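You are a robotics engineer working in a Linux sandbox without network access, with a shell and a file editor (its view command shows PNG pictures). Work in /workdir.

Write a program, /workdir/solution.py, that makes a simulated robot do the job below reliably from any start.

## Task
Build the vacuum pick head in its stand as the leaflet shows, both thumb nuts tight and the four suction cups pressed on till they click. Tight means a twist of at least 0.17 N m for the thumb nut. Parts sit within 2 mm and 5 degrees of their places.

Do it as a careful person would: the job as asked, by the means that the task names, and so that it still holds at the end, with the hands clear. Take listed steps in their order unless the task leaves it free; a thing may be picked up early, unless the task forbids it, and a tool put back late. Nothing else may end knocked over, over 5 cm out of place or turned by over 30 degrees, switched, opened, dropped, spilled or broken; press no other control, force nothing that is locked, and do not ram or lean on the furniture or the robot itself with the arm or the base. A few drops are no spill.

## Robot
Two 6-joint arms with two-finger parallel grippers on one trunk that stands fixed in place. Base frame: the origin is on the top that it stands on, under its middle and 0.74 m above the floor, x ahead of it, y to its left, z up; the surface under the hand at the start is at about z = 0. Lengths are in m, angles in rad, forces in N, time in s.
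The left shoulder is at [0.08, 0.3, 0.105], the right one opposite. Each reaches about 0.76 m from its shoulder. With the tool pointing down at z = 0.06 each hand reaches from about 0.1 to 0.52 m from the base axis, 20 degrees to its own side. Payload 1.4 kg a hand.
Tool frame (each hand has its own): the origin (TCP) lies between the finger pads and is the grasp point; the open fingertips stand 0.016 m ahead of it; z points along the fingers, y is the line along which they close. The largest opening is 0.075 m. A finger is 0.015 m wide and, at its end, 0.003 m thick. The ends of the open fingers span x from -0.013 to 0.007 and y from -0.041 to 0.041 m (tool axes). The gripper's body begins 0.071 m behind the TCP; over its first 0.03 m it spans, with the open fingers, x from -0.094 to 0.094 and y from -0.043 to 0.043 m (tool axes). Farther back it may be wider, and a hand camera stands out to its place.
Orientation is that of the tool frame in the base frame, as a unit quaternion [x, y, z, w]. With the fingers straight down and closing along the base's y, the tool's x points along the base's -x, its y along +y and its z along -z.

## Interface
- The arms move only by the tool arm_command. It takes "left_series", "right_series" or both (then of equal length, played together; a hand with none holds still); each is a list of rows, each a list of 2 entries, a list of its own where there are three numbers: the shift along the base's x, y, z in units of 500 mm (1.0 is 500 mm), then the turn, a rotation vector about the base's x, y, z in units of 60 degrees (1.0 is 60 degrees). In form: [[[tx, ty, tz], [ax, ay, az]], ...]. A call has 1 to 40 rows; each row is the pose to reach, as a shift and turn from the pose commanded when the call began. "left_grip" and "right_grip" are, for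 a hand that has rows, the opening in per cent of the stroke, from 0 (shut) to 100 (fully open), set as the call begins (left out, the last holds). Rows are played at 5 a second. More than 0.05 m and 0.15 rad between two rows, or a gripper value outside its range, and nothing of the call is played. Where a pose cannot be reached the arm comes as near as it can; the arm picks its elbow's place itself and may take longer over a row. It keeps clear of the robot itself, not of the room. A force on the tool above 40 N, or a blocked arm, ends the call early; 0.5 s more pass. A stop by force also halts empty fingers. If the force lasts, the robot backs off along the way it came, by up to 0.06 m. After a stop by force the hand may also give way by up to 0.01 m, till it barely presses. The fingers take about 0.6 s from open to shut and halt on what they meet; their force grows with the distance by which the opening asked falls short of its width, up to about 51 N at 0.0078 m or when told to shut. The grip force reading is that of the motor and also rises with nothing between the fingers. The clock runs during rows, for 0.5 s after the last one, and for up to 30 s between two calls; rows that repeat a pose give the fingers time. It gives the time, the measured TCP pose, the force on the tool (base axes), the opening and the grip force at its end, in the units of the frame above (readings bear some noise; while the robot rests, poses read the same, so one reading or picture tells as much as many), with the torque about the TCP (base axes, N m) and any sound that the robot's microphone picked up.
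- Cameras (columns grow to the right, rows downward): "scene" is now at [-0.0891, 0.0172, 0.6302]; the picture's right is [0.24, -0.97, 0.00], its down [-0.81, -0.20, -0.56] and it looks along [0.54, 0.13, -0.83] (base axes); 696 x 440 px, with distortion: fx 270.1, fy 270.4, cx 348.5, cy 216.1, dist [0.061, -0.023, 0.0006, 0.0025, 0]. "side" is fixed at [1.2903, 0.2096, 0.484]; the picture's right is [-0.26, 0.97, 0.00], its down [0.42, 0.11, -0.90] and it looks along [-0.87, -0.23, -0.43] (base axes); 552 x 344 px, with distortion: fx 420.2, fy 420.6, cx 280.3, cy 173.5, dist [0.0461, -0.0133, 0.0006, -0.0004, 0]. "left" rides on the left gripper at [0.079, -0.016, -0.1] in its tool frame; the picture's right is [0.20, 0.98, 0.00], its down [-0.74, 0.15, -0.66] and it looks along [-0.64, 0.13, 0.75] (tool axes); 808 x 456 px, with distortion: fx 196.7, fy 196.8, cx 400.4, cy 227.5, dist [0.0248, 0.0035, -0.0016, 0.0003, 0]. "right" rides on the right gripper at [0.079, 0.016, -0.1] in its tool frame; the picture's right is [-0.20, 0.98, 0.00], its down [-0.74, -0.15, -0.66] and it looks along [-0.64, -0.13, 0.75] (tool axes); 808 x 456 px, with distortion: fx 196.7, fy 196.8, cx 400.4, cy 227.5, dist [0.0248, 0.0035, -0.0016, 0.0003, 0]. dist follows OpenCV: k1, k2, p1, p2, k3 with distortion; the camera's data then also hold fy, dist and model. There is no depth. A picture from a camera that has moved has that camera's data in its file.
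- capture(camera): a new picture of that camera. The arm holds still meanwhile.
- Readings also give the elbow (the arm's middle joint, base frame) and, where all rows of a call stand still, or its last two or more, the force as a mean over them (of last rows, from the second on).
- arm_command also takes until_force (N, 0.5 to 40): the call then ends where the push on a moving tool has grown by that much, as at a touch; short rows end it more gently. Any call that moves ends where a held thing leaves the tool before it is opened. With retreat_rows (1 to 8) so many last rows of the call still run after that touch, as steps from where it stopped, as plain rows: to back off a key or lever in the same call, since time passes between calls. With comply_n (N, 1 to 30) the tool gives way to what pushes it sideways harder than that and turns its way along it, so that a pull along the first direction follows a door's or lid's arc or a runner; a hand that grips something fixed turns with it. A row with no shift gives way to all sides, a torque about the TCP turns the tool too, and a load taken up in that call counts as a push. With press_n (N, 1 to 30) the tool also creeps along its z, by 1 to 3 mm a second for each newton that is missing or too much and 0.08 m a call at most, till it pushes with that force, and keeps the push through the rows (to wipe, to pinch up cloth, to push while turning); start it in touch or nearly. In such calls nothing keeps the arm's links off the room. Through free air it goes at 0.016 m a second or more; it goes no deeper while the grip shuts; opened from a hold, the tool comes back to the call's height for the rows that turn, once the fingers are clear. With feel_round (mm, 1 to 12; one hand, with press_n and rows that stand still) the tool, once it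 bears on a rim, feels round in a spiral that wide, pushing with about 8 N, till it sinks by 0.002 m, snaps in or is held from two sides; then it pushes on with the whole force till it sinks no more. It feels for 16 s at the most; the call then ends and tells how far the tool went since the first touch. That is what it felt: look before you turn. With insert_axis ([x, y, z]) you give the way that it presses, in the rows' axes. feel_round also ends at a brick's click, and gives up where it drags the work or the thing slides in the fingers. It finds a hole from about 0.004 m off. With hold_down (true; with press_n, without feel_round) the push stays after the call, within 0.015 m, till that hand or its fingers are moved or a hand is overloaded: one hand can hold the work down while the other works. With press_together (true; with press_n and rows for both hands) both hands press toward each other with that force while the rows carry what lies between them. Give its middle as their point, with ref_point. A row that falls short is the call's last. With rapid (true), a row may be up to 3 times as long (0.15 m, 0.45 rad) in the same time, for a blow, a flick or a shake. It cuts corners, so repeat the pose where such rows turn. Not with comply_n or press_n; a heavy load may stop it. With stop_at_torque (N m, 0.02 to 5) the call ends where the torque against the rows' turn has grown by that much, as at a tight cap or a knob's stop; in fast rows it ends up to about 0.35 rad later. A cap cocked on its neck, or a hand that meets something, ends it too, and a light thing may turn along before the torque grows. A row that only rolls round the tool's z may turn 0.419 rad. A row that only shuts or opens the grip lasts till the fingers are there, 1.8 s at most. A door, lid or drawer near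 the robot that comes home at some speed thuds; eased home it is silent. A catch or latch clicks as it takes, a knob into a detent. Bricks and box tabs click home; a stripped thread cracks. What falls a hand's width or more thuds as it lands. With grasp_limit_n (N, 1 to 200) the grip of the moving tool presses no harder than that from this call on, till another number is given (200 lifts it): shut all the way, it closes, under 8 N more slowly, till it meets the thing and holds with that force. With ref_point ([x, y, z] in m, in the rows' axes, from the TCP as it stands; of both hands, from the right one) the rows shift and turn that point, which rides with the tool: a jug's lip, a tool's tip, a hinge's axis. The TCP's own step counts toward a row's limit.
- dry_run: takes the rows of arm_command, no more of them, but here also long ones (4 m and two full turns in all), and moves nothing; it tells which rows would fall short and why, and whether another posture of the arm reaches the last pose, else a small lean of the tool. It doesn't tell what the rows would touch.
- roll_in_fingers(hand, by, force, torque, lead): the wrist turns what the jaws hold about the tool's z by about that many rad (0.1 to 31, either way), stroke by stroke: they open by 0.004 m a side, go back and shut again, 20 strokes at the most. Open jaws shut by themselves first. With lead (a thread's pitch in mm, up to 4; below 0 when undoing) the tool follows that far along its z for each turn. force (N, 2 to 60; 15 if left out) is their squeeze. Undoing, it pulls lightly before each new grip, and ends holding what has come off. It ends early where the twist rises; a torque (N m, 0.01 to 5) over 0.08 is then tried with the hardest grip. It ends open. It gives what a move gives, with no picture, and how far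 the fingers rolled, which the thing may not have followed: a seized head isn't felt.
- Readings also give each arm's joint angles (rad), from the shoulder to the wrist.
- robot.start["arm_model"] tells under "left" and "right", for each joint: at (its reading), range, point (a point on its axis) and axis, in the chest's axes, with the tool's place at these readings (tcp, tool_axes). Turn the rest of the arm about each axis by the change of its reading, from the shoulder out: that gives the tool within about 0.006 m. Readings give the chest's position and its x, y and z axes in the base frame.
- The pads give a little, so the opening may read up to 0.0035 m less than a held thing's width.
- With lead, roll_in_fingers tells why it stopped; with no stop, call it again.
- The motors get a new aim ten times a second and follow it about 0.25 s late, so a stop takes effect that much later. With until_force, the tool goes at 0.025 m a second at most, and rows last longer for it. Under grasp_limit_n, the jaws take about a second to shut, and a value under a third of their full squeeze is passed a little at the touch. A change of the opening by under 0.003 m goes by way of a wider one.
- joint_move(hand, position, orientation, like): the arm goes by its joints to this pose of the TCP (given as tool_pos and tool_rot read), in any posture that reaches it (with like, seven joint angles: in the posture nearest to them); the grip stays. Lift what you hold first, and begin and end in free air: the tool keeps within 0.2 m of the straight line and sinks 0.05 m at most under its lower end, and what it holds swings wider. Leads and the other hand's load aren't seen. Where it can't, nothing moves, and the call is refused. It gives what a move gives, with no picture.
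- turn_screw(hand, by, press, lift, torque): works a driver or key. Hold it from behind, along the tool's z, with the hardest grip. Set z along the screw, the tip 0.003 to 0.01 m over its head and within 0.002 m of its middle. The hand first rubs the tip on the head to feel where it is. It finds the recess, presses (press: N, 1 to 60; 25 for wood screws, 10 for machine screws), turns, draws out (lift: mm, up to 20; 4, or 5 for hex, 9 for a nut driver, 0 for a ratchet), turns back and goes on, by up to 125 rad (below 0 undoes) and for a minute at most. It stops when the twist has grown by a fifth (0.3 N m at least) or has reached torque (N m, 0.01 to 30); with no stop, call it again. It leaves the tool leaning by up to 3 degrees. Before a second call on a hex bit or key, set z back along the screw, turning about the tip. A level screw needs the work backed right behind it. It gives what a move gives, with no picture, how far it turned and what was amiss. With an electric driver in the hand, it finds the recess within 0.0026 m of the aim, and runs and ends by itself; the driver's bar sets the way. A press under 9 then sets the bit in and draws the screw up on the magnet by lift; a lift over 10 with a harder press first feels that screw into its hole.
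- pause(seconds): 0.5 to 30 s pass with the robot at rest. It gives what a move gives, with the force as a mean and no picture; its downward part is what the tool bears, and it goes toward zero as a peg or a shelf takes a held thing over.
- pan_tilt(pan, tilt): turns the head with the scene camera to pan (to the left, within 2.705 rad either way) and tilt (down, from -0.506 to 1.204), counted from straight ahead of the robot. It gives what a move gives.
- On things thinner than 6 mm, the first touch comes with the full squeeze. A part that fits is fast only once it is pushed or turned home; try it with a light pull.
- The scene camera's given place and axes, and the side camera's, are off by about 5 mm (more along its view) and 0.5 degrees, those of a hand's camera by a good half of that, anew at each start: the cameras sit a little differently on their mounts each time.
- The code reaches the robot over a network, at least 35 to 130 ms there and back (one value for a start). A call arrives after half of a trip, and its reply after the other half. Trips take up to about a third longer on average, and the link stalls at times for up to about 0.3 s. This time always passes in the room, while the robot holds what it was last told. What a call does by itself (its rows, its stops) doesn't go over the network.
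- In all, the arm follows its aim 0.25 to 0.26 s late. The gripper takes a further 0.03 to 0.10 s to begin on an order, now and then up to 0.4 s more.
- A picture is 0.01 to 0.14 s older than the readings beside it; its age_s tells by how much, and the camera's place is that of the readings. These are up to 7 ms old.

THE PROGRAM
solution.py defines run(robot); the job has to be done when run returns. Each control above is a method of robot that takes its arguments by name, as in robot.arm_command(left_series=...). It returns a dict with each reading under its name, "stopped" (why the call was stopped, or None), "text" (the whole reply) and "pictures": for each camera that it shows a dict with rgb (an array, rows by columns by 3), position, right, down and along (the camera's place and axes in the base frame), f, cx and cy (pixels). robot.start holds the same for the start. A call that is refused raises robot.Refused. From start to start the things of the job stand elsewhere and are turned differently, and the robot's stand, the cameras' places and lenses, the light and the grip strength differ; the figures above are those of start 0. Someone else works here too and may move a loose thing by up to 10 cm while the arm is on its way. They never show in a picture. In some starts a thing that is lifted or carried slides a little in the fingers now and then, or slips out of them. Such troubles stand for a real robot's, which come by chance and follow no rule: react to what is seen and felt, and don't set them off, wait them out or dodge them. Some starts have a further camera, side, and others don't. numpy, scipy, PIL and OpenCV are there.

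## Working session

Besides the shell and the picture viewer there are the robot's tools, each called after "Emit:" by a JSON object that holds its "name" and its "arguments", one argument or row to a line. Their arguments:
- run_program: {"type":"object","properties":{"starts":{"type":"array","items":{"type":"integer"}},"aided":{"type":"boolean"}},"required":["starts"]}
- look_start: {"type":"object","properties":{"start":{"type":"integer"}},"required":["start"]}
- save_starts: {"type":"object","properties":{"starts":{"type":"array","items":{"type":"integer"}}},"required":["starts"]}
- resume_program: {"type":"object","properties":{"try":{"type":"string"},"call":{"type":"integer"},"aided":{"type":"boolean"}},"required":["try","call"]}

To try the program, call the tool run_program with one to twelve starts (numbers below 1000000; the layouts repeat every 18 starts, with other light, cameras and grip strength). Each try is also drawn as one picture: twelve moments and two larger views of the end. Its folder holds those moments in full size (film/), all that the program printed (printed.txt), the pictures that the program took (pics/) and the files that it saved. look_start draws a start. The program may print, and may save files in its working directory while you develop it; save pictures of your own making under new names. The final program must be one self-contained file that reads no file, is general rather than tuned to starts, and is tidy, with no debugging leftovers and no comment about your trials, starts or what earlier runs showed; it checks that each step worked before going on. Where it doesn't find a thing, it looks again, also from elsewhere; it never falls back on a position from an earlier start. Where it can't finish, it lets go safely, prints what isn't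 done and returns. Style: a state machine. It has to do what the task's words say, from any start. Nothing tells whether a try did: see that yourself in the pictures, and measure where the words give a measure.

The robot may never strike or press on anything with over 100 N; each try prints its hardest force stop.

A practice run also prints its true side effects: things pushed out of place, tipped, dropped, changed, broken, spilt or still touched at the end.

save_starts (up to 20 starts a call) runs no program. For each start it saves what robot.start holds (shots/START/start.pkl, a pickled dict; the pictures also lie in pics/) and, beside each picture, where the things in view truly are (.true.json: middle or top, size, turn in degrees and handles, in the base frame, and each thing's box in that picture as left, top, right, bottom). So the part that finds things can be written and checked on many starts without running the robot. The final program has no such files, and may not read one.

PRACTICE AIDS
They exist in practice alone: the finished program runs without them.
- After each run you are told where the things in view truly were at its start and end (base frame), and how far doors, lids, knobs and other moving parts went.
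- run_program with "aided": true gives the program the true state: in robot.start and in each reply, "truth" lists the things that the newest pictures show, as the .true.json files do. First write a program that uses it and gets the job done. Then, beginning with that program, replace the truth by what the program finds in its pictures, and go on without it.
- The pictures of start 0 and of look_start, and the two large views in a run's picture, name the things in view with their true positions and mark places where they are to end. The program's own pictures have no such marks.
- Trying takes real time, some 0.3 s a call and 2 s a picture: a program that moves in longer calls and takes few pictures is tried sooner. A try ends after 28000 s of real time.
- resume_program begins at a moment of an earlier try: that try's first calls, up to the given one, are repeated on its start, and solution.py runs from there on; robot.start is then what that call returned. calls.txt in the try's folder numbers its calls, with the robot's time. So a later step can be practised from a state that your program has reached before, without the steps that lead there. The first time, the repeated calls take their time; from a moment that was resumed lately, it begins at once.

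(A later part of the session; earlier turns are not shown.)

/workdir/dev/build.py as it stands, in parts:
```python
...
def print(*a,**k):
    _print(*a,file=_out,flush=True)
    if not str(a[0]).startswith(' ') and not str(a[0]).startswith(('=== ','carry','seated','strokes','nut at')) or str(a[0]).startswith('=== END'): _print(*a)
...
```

Emit:
{"name": "run_program", "arguments": {
  "starts": [234,235,236,237,238,239,240,241,242,243,244,245],
  "aided": true
}}

```text
start 234: the program ran to its end; ended at 1555 s after 672 calls; force stops 0; side effects: none; picture: runs/029_start234/film.png
truly, at the start (base frame, m): vacuum bar middle [0.77, 0.018, 0.045], turned -180.0 degrees; keeper plate middle [0.71, 0.205, 0.018], turned -144.0 degrees; cup stem middle [0.291, -0.096, 0.036], turned -160.0 degrees; cup stem middle [0.244, -0.113, 0.036], turned -160.0 degrees; cup stem middle [0.197, -0.13, 0.036], turned -160.0 degrees; cup stem middle [0.15, -0.147, 0.036], turned -160.0 degrees; suction cup middle [0.274, 0.011, 0.021], turned -167.0 degrees; suction cup middle [0.226, -0.001, 0.021], turned -167.0 degrees; suction cup middle [0.177, -0.012, 0.021], turned -167.0 degrees; suction cup middle [0.128, -0.023, 0.021], turned -167.0 degrees; thumb nut middle [0.312, 0.145, 0.008], turned -114.0 degrees; thumb nut middle [0.208, 0.099, 0.008], turned -52.0 degrees; stem block middle [0.221, -0.121, 0.01], turned -160.0 degrees; leaflet middle [0.595, -0.322, 0.133], turned 180.0 degrees; peg board middle [0.201, -0.006, 0.008], turned -167.0 degrees; plate rest middle [0.71, 0.205, 0.007], turned -144.0 degrees
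truly, at the end (base frame, m): vacuum bar middle [0.52, 0.055, 0.056], turned 180.0 degrees; keeper plate middle [0.519, 0.056, 0.075], turned 180.0 degrees; cup stem middle [0.472, 0.056, 0.083], turned -122.0 degrees; cup stem middle [0.504, 0.055, 0.083], turned -124.0 degrees; cup stem middle [0.535, 0.055, 0.083], turned -116.0 degrees; cup stem middle [0.567, 0.055, 0.082], turned -101.0 degrees; suction cup middle [0.472, 0.056, 0.114], turned -134.0 degrees; suction cup middle [0.504, 0.055, 0.114], turned -135.0 degrees; suction cup middle [0.568, 0.055, 0.114], turned -123.0 degrees; suction cup middle [0.535, 0.055, 0.114], turned -86.0 degrees; thumb nut middle [0.608, 0.055, 0.087], turned 171.0 degrees; thumb nut middle [0.432, 0.055, 0.087], turned -27.0 degrees; stem block middle [0.22, -0.12, 0.01], turned -161.0 degrees; peg board middle [0.199, -0.005, 0.008], turned -167.0 degrees; leaflet middle [0.595, -0.322, 0.133], turned 180.0 degrees
=== END None #672 t1554 real3375

start 235: the program ran to its end; ended at 1705 s after 738 calls; force stops 0; side effects: none; picture: runs/029_start235/film.png
truly, at the start (base frame, m): vacuum bar middle [0.727, -0.02, 0.045], turned -165.0 degrees; keeper plate middle [0.807, 0.17, 0.018], turned -160.0 degrees; cup stem middle [0.254, -0.093, 0.036], turned -150.0 degrees; cup stem middle [0.211, -0.118, 0.036], turned -150.0 degrees; cup stem middle [0.167, -0.143, 0.036], turned -150.0 degrees; cup stem middle [0.124, -0.168, 0.036], turned -150.0 degrees; suction cup middle [0.335, 0.034, 0.021], turned -173.0 degrees; suction cup middle [0.285, 0.027, 0.021], turned -173.0 degrees; suction cup middle [0.236, 0.021, 0.021], turned -173.0 degrees; suction cup middle [0.186, 0.014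, 0.021], turned -173.0 degrees; thumb nut middle [0.291, 0.145, 0.008], turned -79.0 degrees; thumb nut middle [0.244, 0.209, 0.008], turned -55.0 degrees; leaflet middle [0.621, -0.266, 0.133], turned 174.0 degrees; peg board middle [0.26, 0.024, 0.008], turned -173.0 degrees; stem block middle [0.189, -0.13, 0.01], turned -150.0 degrees; plate rest middle [0.807, 0.17, 0.007], turned -160.0 degrees
truly, at the end (base frame, m): vacuum bar middle [0.52, 0.055, 0.056], turned 180.0 degrees; keeper plate middle [0.52, 0.055, 0.075], turned 180.0 degrees; cup stem middle [0.504, 0.055, 0.083], turned -116.0 degrees; cup stem middle [0.536, 0.055, 0.083], turned -103.0 degrees; cup stem middle [0.568, 0.055, 0.082], turned -109.0 degrees; cup stem middle [0.472, 0.055, 0.083], turned -58.0 degrees; suction cup middle [0.472, 0.055, 0.114], turned -149.0 degrees; suction cup middle [0.504, 0.055, 0.114], turned -151.0 degrees; suction cup middle [0.536, 0.055, 0.114], turned -141.0 degrees; suction cup middle [0.568, 0.055, 0.114], turned -131.0 degrees; thumb nut middle [0.432, 0.055, 0.087], turned -44.0 degrees; thumb nut middle [0.608, 0.055, 0.087], turned -68.0 degrees; stem block middle [0.19, -0.131, 0.01], turned -149.0 degrees; peg board middle [0.26, 0.025, 0.008], turned -173.0 degrees; leaflet middle [0.621, -0.266, 0.133], turned 174.0 degrees
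=== END None #738 t1705 real3509

start 236: the program ran to its end; ended at 1367 s after 564 calls; force stops 0; side effects: none; picture: runs/029_start236/film.png
truly, at the start (base frame, m): vacuum bar middle [0.7, 0.446, 0.045], turned -152.0 degrees; keeper plate middle [0.6, 0.55, 0.018], turned -97.0 degrees; cup stem middle [0.368, 0.058, 0.036], turned -120.0 degrees; cup stem middle [0.343, 0.014, 0.036], turned -120.0 degrees; cup stem middle [0.318, -0.029, 0.036], turned -120.0 degrees; cup stem middle [0.293, -0.072, 0.036], turned -120.0 degrees; suction cup middle [0.31, 0.102, 0.021], turned -137.0 degrees; suction cup middle [0.274, 0.067, 0.021], turned -137.0 degrees; suction cup middle [0.237, 0.033, 0.021], turned -137.0 degrees; suction cup middle [0.201, -0.001, 0.021], turned -137.0 degrees; thumb nut middle [0.122, 0.228, 0.008], turned -36.0 degrees; thumb nut middle [0.137, -0.027, 0.008], turned -67.0 degrees; peg board middle [0.255, 0.05, 0.008], turned -137.0 degrees; stem block middle [0.331, -0.007, 0.01], turned -120.0 degrees; plate rest middle [0.6, 0.55, 0.007], turned -97.0 degrees; bar rest middle [0.7, 0.446, 0.017], turned -152.0 degrees
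truly, at the end (base frame, m): vacuum bar middle [0.399, 0.265, 0.056], turned -135.0 degrees; keeper plate middle [0.399, 0.266, 0.075], turned -135.0 degrees; cup stem middle [0.365, 0.232, 0.083], turned -45.0 degrees; cup stem middle [0.388, 0.254, 0.083], turned -34.0 degrees; cup stem middle [0.41, 0.276, 0.083], turned -34.0 degrees; cup stem middle [0.433, 0.299, 0.082], turned -63.0 degrees; suction cup middle [0.365, 0.232, 0.114], turned -62.0 degrees; suction cup middle [0.388, 0.254, 0.114], turned -58.0 degrees; suction cup middle [0.41, 0.276, 0.114], turned -44.0 degrees; suction cup middle [0.433, 0.299, 0.114], turned -72.0 degrees; thumb nut middle [0.462, 0.327, 0.087], turned -11.0 degrees; thumb nut middle [0.337, 0.203, 0.087], turned 72.0 degrees; stem block middle [0.33, -0.007, 0.01], turned -120.0 degrees; peg board middle [0.254, 0.053, 0.008], turned -137.0 degrees
=== END None #564 t1367 real2800

start 237: the program ran to its end; ended at 1272 s after 533 calls; force stops 0; side effects: none; picture: runs/029_start237/film.png
truly, at the start (base frame, m): vacuum bar middle [0.654, 0.398, 0.045], turned -149.0 degrees; keeper plate middle [0.521, 0.525, 0.018], turned -113.0 degrees; cup stem middle [0.388, 0.082, 0.036], turned -118.0 degrees; cup stem middle [0.365, 0.038, 0.036], turned -118.0 degrees; cup stem middle [0.341, -0.006, 0.036], turned -118.0 degrees; cup stem middle [0.318, -0.051, 0.036], turned -118.0 degrees; suction cup middle [0.27, 0.085, 0.021], turned -141.0 degrees; suction cup middle [0.231, 0.053, 0.021], turned -141.0 degrees; suction cup middle [0.193, 0.021, 0.021], turned -141.0 degrees; suction cup middle [0.154, -0.01, 0.021], turned -141.0 degrees; thumb nut middle [0.13, 0.152, 0.008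], turned -64.0 degrees; thumb nut middle [0.048, 0.134, 0.008], turned -30.0 degrees; plate rest middle [0.521, 0.525, 0.007], turned -113.0 degrees; bar rest middle [0.654, 0.398, 0.017], turned -149.0 degrees; stem block middle [0.353, 0.016, 0.01], turned -118.0 degrees; leaflet middle [0.639, 0.064, 0.133], turned -135.0 degrees
truly, at the end (base frame, m): vacuum bar middle [0.399, 0.265, 0.056], turned -135.0 degrees; keeper plate middle [0.399, 0.265, 0.075], turned -135.0 degrees; cup stem middle [0.365, 0.231, 0.083], turned -47.0 degrees; cup stem middle [0.388, 0.254, 0.083], turned -35.0 degrees; cup stem middle [0.41, 0.276, 0.083], turned -34.0 degrees; cup stem middle [0.433, 0.299, 0.082], turned -64.0 degrees; suction cup middle [0.365, 0.231, 0.114], turned -58.0 degrees; suction cup middle [0.388, 0.254, 0.114], turned -43.0 degrees; suction cup middle [0.41, 0.276, 0.114], turned -39.0 degrees; suction cup middle [0.433, 0.299, 0.114], turned -67.0 degrees; thumb nut middle [0.462, 0.327, 0.087], turned -92.0 degrees; thumb nut middle [0.337, 0.203, 0.087], turned 60.0 degrees; peg board middle [0.212, 0.039, 0.008], turned -140.0 degrees; stem block middle [0.354, 0.015, 0.01], turned -118.0 degrees
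=== END None #533 t1272 real2727

start 238: the program ran to its end; ended at 1236 s after 535 calls; force stops 0; side effects: none; picture: runs/029_start238/film.png
truly, at the start (base frame, m): vacuum bar middle [0.629, 0.34, 0.045], turned -159.0 degrees; keeper plate middle [0.496, 0.544, 0.018], turned -156.0 degrees; cup stem middle [0.379, 0.061, 0.036], turned -140.0 degrees; cup stem middle [0.341, 0.029, 0.036], turned -140.0 degrees; cup stem middle [0.303, -0.004, 0.036], turned -140.0 degrees; cup stem middle [0.264, -0.036, 0.036], turned -140.0 degrees; suction cup middle [0.278, 0.124, 0.021], turned -124.0 degrees; suction cup middle [0.25, 0.082, 0.021], turned -124.0 degrees; suction cup middle [0.223, 0.041, 0.021], turned -124.0 degrees; suction cup middle [0.195, -0.001, 0.021], turned -124.0 degrees; thumb nut middle [0.217, 0.183, 0.008], turned -81.0 degrees; thumb nut middle [0.048, 0.138, 0.008], turned -29.0 degrees; bar rest middle [0.629, 0.34, 0.017], turned -159.0 degrees; plate rest middle [0.496, 0.544, 0.007], turned -156.0 degrees; peg board middle [0.237, 0.062, 0.008], turned -124.0 degrees; stem block middle [0.322, 0.013, 0.01], turned -140.0 degrees
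truly, at the end (base frame, m): vacuum bar middle [0.399, 0.265, 0.056], turned -135.0 degrees; keeper plate middle [0.399, 0.265, 0.075], turned -135.0 degrees; cup stem middle [0.365, 0.232, 0.083], turned -106.0 degrees; cup stem middle [0.388, 0.254, 0.083], turned -65.0 degrees; cup stem middle [0.41, 0.276, 0.083], turned -63.0 degrees; cup stem middle [0.433, 0.299, 0.082], turned -92.0 degrees; suction cup middle [0.365, 0.232, 0.114], turned -58.0 degrees; suction cup middle [0.388, 0.254, 0.114], turned -43.0 degrees; suction cup middle [0.41, 0.276, 0.114], turned -30.0 degrees; suction cup middle [0.433, 0.299, 0.114], turned -58.0 degrees; thumb nut middle [0.462, 0.327, 0.087], turned -120.0 degrees; thumb nut middle [0.337, 0.203, 0.087], turned -19.0 degrees; stem block middle [0.322, 0.013, 0.01], turned -140.0 degrees; peg board middle [0.236, 0.062, 0.008], turned -124.0 degrees
=== END None #535 t1236 real2420

start 239: the program ran to its end; ended at 1333 s after 619 calls; force stops 0; side effects: none; picture: runs/029_start239/film.png
truly, at the start (base frame, m): vacuum bar middle [0.67, 0.365, 0.045], turned -158.0 degrees; keeper plate middle [0.51, 0.501, 0.018], turned -118.0 degrees; cup stem middle [0.394, 0.047, 0.036], turned -146.0 degrees; cup stem middle [0.353, 0.019, 0.036], turned -146.0 degrees; cup stem middle [0.311, -0.009, 0.036], turned -146.0 degrees; cup stem middle [0.27, -0.037, 0.036], turned -146.0 degrees; suction cup middle [0.279, 0.111, 0.021], turned -142.0 degrees; suction cup middle [0.239, 0.08, 0.021], turned -142.0 degrees; suction cup middle [0.2, 0.049, 0.021], turned -142.0 degrees; suction cup middle [0.161, 0.018, 0.021], turned -142.0 degrees; thumb nut middle [0.174, 0.108, 0.008],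 turned -33.0 degrees; thumb nut middle [0.083, 0.059, 0.008], turned -43.0 degrees; plate rest middle [0.51, 0.501, 0.007], turned -118.0 degrees; bar rest middle [0.67, 0.365, 0.017], turned -158.0 degrees; peg board middle [0.22, 0.065, 0.008], turned -142.0 degrees; stem block middle [0.332, 0.005, 0.01], turned -146.0 degrees
truly, at the end (base frame, m): vacuum bar middle [0.4, 0.265, 0.056], turned -135.0 degrees; keeper plate middle [0.399, 0.265, 0.075], turned -135.0 degrees; cup stem middle [0.366, 0.232, 0.083], turned -82.0 degrees; cup stem middle [0.388, 0.254, 0.083], turned -81.0 degrees; cup stem middle [0.411, 0.277, 0.083], turned -69.0 degrees; cup stem middle [0.433, 0.299, 0.082], turned -88.0 degrees; suction cup middle [0.366, 0.232, 0.114], turned -74.0 degrees; suction cup middle [0.388, 0.254, 0.114], turned -59.0 degrees; suction cup middle [0.411, 0.277, 0.114], turned -54.0 degrees; suction cup middle [0.433, 0.299, 0.114], turned -71.0 degrees; thumb nut middle [0.337, 0.203, 0.087], turned -60.0 degrees; thumb nut middle [0.462, 0.327, 0.087], turned 95.0 degrees; stem block middle [0.332, 0.004, 0.01], turned -146.0 degrees; peg board middle [0.219, 0.065, 0.008], turned -142.0 degrees
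=== END None #619 t1333 real2841

start 240: the simulator could not run this start; take another

start 241: the program ran to its end; ended at 1433 s after 585 calls; force stops 0; side effects: none; picture: runs/029_start241/film.png
truly, at the start (base frame, m): vacuum bar middle [0.623, 0.506, 0.045], turned -111.0 degrees; keeper plate middle [0.513, 0.629, 0.018], turned -154.0 degrees; cup stem middle [0.269, 0.042, 0.036], turned -151.0 degrees; cup stem middle [0.225, 0.018, 0.036], turned -151.0 degrees; cup stem middle [0.181, -0.006, 0.036], turned -151.0 degrees; cup stem middle [0.137, -0.03, 0.036], turned -151.0 degrees; suction cup middle [0.19, 0.16, 0.021], turned -138.0 degrees; suction cup middle [0.153, 0.126, 0.021], turned -138.0 degrees; suction cup middle [0.116, 0.093, 0.021], turned -138.0 degrees; suction cup middle [0.079, 0.059, 0.021], turned -138.0 degrees; thumb nut middle [0.094, 0.189, 0.008], turned -72.0 degrees; thumb nut middle [-0.013, 0.222, 0.008], turned -52.0 degrees; leaflet middle [0.453, 0.014, 0.133], turned -135.0 degrees; stem block middle [0.203, 0.006, 0.01], turned -151.0 degrees; bar rest middle [0.623, 0.506, 0.017], turned -111.0 degrees; peg board middle [0.135, 0.109, 0.008], turned -138.0 degrees
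truly, at the end (base frame, m): vacuum bar middle [0.329, 0.336, 0.056], turned -135.0 degrees; keeper plate middle [0.328, 0.336, 0.075], turned -135.0 degrees; cup stem middle [0.295, 0.302, 0.083], turned -71.0 degrees; cup stem middle [0.317, 0.325, 0.083], turned -68.0 degrees; cup stem middle [0.34, 0.347, 0.083], turned -54.0 degrees; cup stem middle [0.362, 0.369, 0.082], turned -62.0 degrees; suction cup middle [0.295, 0.302, 0.114], turned -90.0 degrees; suction cup middle [0.317, 0.325, 0.114], turned 31.0 degrees; suction cup middle [0.34, 0.347, 0.114], turned -53.0 degrees; suction cup middle [0.362, 0.369, 0.114], turned 22.0 degrees; thumb nut middle [0.391, 0.398, 0.087], turned 28.0 degrees; thumb nut middle [0.266, 0.274, 0.087], turned 39.0 degrees; stem block middle [0.202, 0.007, 0.01], turned -151.0 degrees; leaflet middle [0.453, 0.014, 0.133], turned -135.0 degrees; peg board middle [0.134, 0.112, 0.008], turned -137.0 degrees
=== END None #585 t1433 real2985

start 242: the program ran to its end; ended at 1318 s after 545 calls; force stops 0; side effects: none; picture: runs/029_start242/film.png
truly, at the start (base frame, m): vacuum bar middle [0.711, 0.381, 0.045], turned -130.0 degrees; keeper plate middle [0.507, 0.508, 0.018], turned -162.0 degrees; cup stem middle [0.42, 0.094, 0.036], turned -137.0 degrees; cup stem middle [0.383, 0.06, 0.036], turned -137.0 degrees; cup stem middle [0.346, 0.026, 0.036], turned -137.0 degrees; cup stem middle [0.31, -0.008, 0.036], turned -137.0 degrees; suction cup middle [0.279, 0.064, 0.021], turned -150.0 degrees; suction cup middle [0.235, 0.039, 0.021], turned -150.0 degrees; suction cup middle [0.192, 0.014, 0.021], turned -150.0 degrees; suction cup middle [0.149, -0.011, 0.021], turned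 -150.0 degrees; thumb nut middle [0.163, 0.203, 0.008], turned -60.0 degrees; thumb nut middle [0.113, 0.066, 0.008], turned -11.0 degrees; plate rest middle [0.507, 0.508, 0.007], turned -162.0 degrees; stem block middle [0.365, 0.043, 0.01], turned -137.0 degrees; bar rest middle [0.711, 0.381, 0.017], turned -130.0 degrees; peg board middle [0.214, 0.026, 0.008], turned -150.0 degrees
truly, at the end (base frame, m): vacuum bar middle [0.399, 0.265, 0.056], turned -135.0 degrees; keeper plate middle [0.399, 0.265, 0.075], turned -135.0 degrees; cup stem middle [0.365, 0.232, 0.083], turned -80.0 degrees; cup stem middle [0.388, 0.254, 0.083], turned -70.0 degrees; cup stem middle [0.41, 0.276, 0.083], turned -66.0 degrees; cup stem middle [0.433, 0.299, 0.082], turned -81.0 degrees; suction cup middle [0.365, 0.232, 0.114], turned -54.0 degrees; suction cup middle [0.388, 0.254, 0.114], turned -51.0 degrees; suction cup middle [0.41, 0.276, 0.114], turned -47.0 degrees; suction cup middle [0.433, 0.299, 0.114], turned -73.0 degrees; thumb nut middle [0.462, 0.327, 0.087], turned -6.0 degrees; thumb nut middle [0.337, 0.203, 0.087], turned 42.0 degrees; peg board middle [0.213, 0.027, 0.008], turned -150.0 degrees; stem block middle [0.364, 0.044, 0.01], turned -137.0 degrees
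=== END None #545 t1318 real2707

start 243: the program ran to its end; ended at 1443 s after 558 calls; force stops 0; side effects: none; picture: runs/029_start243/film.png
truly, at the start (base frame, m): vacuum bar middle [0.377, 0.284, 0.045], turned -91.0 degrees; keeper plate middle [0.233, 0.31, 0.018], turned -93.0 degrees; cup stem middle [0.298, -0.146, 0.036], turned -81.0 degrees; cup stem middle [0.306, -0.196, 0.036], turned -81.0 degrees; cup stem middle [0.315, -0.245, 0.036], turned -81.0 degrees; cup stem middle [0.323, -0.294, 0.036], turned -81.0 degrees; suction cup middle [0.23, -0.203, 0.021], turned -101.0 degrees; suction cup middle [0.221, -0.252, 0.021], turned -101.0 degrees; suction cup middle [0.211, -0.301, 0.021], turned -101.0 degrees; suction cup middle [0.202, -0.35, 0.021], turned -101.0 degrees; thumb nut middle [0.136, -0.106, 0.008], turned 31.0 degrees; thumb nut middle [0.03, -0.183, 0.008], turned 2.0 degrees; bar rest middle [0.377, 0.284, 0.017], turned -91.0 degrees; stem block middle [0.31, -0.22, 0.01], turned -81.0 degrees; plate rest middle [0.233, 0.31, 0.007], turned -93.0 degrees; peg board middle [0.216, -0.277, 0.008], turned -101.0 degrees
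truly, at the end (base frame, m): vacuum bar middle [0.195, 0.07, 0.056], turned 90.0 degrees; keeper plate middle [0.194, 0.069, 0.075], turned 90.0 degrees; cup stem middle [0.195, 0.022, 0.083], turned -26.0 degrees; cup stem middle [0.195, 0.054, 0.083], turned -14.0 degrees; cup stem middle [0.195, 0.086, 0.082], turned -12.0 degrees; cup stem middle [0.195, 0.117, 0.082], turned -20.0 degrees; suction cup middle [0.195, 0.022, 0.114], turned -4.0 degrees; suction cup middle [0.195, 0.054, 0.114], turned -98.0 degrees; suction cup middle [0.195, 0.086, 0.114], turned -119.0 degrees; suction cup middle [0.195, 0.117, 0.114], turned -99.0 degrees; thumb nut middle [0.195, -0.018, 0.087], turned 120.0 degrees; thumb nut middle [0.195, 0.158, 0.087], turned -29.0 degrees; peg board middle [0.215, -0.276, 0.008], turned -100.0 degrees; stem block middle [0.311, -0.22, 0.01], turned -81.0 degrees; plate rest middle [0.233, 0.31, 0.007], turned -93.0 degrees; leaflet middle [0.546, -0.041, 0.133], turned -88.0 degrees
=== END None #558 t1443 real2911

start 244: the program ran to its end; ended at 1158 s after 430 calls; force stops 0; side effects: none; picture: runs/029_start244/film.png
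truly, at the start (base frame, m): vacuum bar middle [0.751, -0.025, 0.045], turned -169.0 degrees; keeper plate middle [0.744, 0.188, 0.018], turned -141.0 degrees; cup stem middle [0.255, -0.124, 0.036], turned 153.0 degrees; cup stem middle [0.211, -0.101, 0.036], turned 153.0 degrees; cup stem middle [0.166, -0.079, 0.036], turned 153.0 degrees; cup stem middle [0.121, -0.056, 0.036], turned 153.0 degrees; suction cup middle [0.303, 0.042, 0.021], turned -173.0 degrees; suction cup middle [0.253, 0.036, 0.021], turned -173.0 degrees; suction cup middle [0.203, 0.03, 0.021], turned -173.0 degrees; suction cup middle [0.154, 0.024, 0.021], turned -173.0 degrees; thumb nut middle [0.37, 0.207, 0.008], turned -115.0 degrees; thumb nut middle [0.255, 0.097, 0.008], turned -127.0 degrees; leaflet middle [0.604, -0.319, 0.133], turned -175.0 degrees; stem block middle [0.188, -0.09, 0.01], turned 153.0 degrees; peg board middle [0.228, 0.033, 0.008], turned -173.0 degrees; plate rest middle [0.744, 0.188, 0.007], turned -141.0 degrees
truly, at the end (base frame, m): vacuum bar middle [0.52, 0.055, 0.056], turned 180.0 degrees; keeper plate middle [0.521, 0.055, 0.075], turned 180.0 degrees; cup stem middle [0.568, 0.055, 0.083], turned -135.0 degrees; cup stem middle [0.536, 0.055, 0.083], turned -146.0 degrees; cup stem middle [0.505, 0.055, 0.083], turned -131.0 degrees; cup stem middle [0.473, 0.055, 0.083], turned -161.0 degrees; suction cup middle [0.303, 0.042, 0.021], turned -173.0 degrees; suction cup middle [0.253, 0.036, 0.021], turned -173.0 degrees; suction cup middle [0.203, 0.03, 0.021], turned -173.0 degrees; suction cup middle [0.154, 0.024, 0.021], turned -173.0 degrees; thumb nut middle [0.38, 0.212, 0.011], turned -113.0 degrees; thumb nut middle [0.432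, 0.055, 0.087], turned 11.0 degrees; stem block middle [0.187, -0.09, 0.01], turned 153.0 degrees; peg board middle [0.228, 0.033, 0.008], turned -173.0 degrees; leaflet middle [0.604, -0.319, 0.133], turned -175.0 degrees
take: stopped in row 6 (left hand): the held thing left the tool; the commanded pose is now the measured one
approach: the nut isn't where it was thought to be
approach: the nut isn't where it was thought to be
approach: the nut isn't where it was thought to be
approach: the nut isn't where it was thought to be
approach: the nut isn't where it was thought to be
approach: the nut isn't where it was thought to be
approach: the nut isn't where it was thought to be
approach: the nut isn't where it was thought to be
approach: the nut isn't where it was thought to be
Not done: 1 nut to fit, 4 cup to fit, 2 nut to tighten
=== END None #430 t1158 real2248

start 245: the program ran to its end; ended at 1520 s after 726 calls; force stops 0; side effects: none; picture: runs/029_start245/film.png
truly, at the start (base frame, m): vacuum bar middle [0.739, 0.022, 0.045], turned 144.0 degrees; keeper plate middle [0.694, 0.201, 0.018], turned 148.0 degrees; cup stem middle [0.209, -0.094, 0.036], turned 174.0 degrees; cup stem middle [0.16, -0.089, 0.036], turned 174.0 degrees; cup stem middle [0.11, -0.084, 0.036], turned 174.0 degrees; cup stem middle [0.06, -0.079, 0.036], turned 174.0 degrees; suction cup middle [0.333, -0.004, 0.021], turned 156.0 degrees; suction cup middle [0.288, 0.017, 0.021], turned 156.0 degrees; suction cup middle [0.242, 0.037, 0.021], turned 156.0 degrees; suction cup middle [0.197, 0.058, 0.021], turned 156.0 degrees; thumb nut middle [0.223, 0.239, 0.008], turned -129.0 degrees; thumb nut middle [0.11, 0.071, 0.008], turned -122.0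 degrees; leaflet middle [0.528, -0.225, 0.133], turned -177.0 degrees; peg board middle [0.265, 0.027, 0.008], turned 156.0 degrees; plate rest middle [0.694, 0.201, 0.007], turned 148.0 degrees; stem block middle [0.135, -0.086, 0.01], turned 174.0 degrees
truly, at the end (base frame, m): vacuum bar middle [0.47, 0.105, 0.056], turned 180.0 degrees; keeper plate middle [0.471, 0.105, 0.075], turned -180.0 degrees; cup stem middle [0.518, 0.105, 0.082], turned -120.0 degrees; cup stem middle [0.486, 0.105, 0.083], turned -126.0 degrees; cup stem middle [0.455, 0.105, 0.083], turned -110.0 degrees; cup stem middle [0.423, 0.105, 0.083], turned -96.0 degrees; suction cup middle [0.518, 0.105, 0.114], turned 168.0 degrees; suction cup middle [0.486, 0.105, 0.114], turned 172.0 degrees; suction cup middle [0.455, 0.105, 0.114], turned -164.0 degrees; suction cup middle [0.423, 0.105, 0.114], turned -161.0 degrees; thumb nut middle [0.558, 0.105, 0.087], turned -97.0 degrees; thumb nut middle [0.382, 0.105, 0.087], turned -66.0 degrees; stem block middle [0.135, -0.087, 0.01], turned 174.0 degrees; leaflet middle [0.528, -0.225, 0.133], turned -177.0 degrees; peg board middle [0.264, 0.027, 0.008], turned 156.0 degrees
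screw: the fingers don't come round the nut
=== END None #726 t1520 real3152
```

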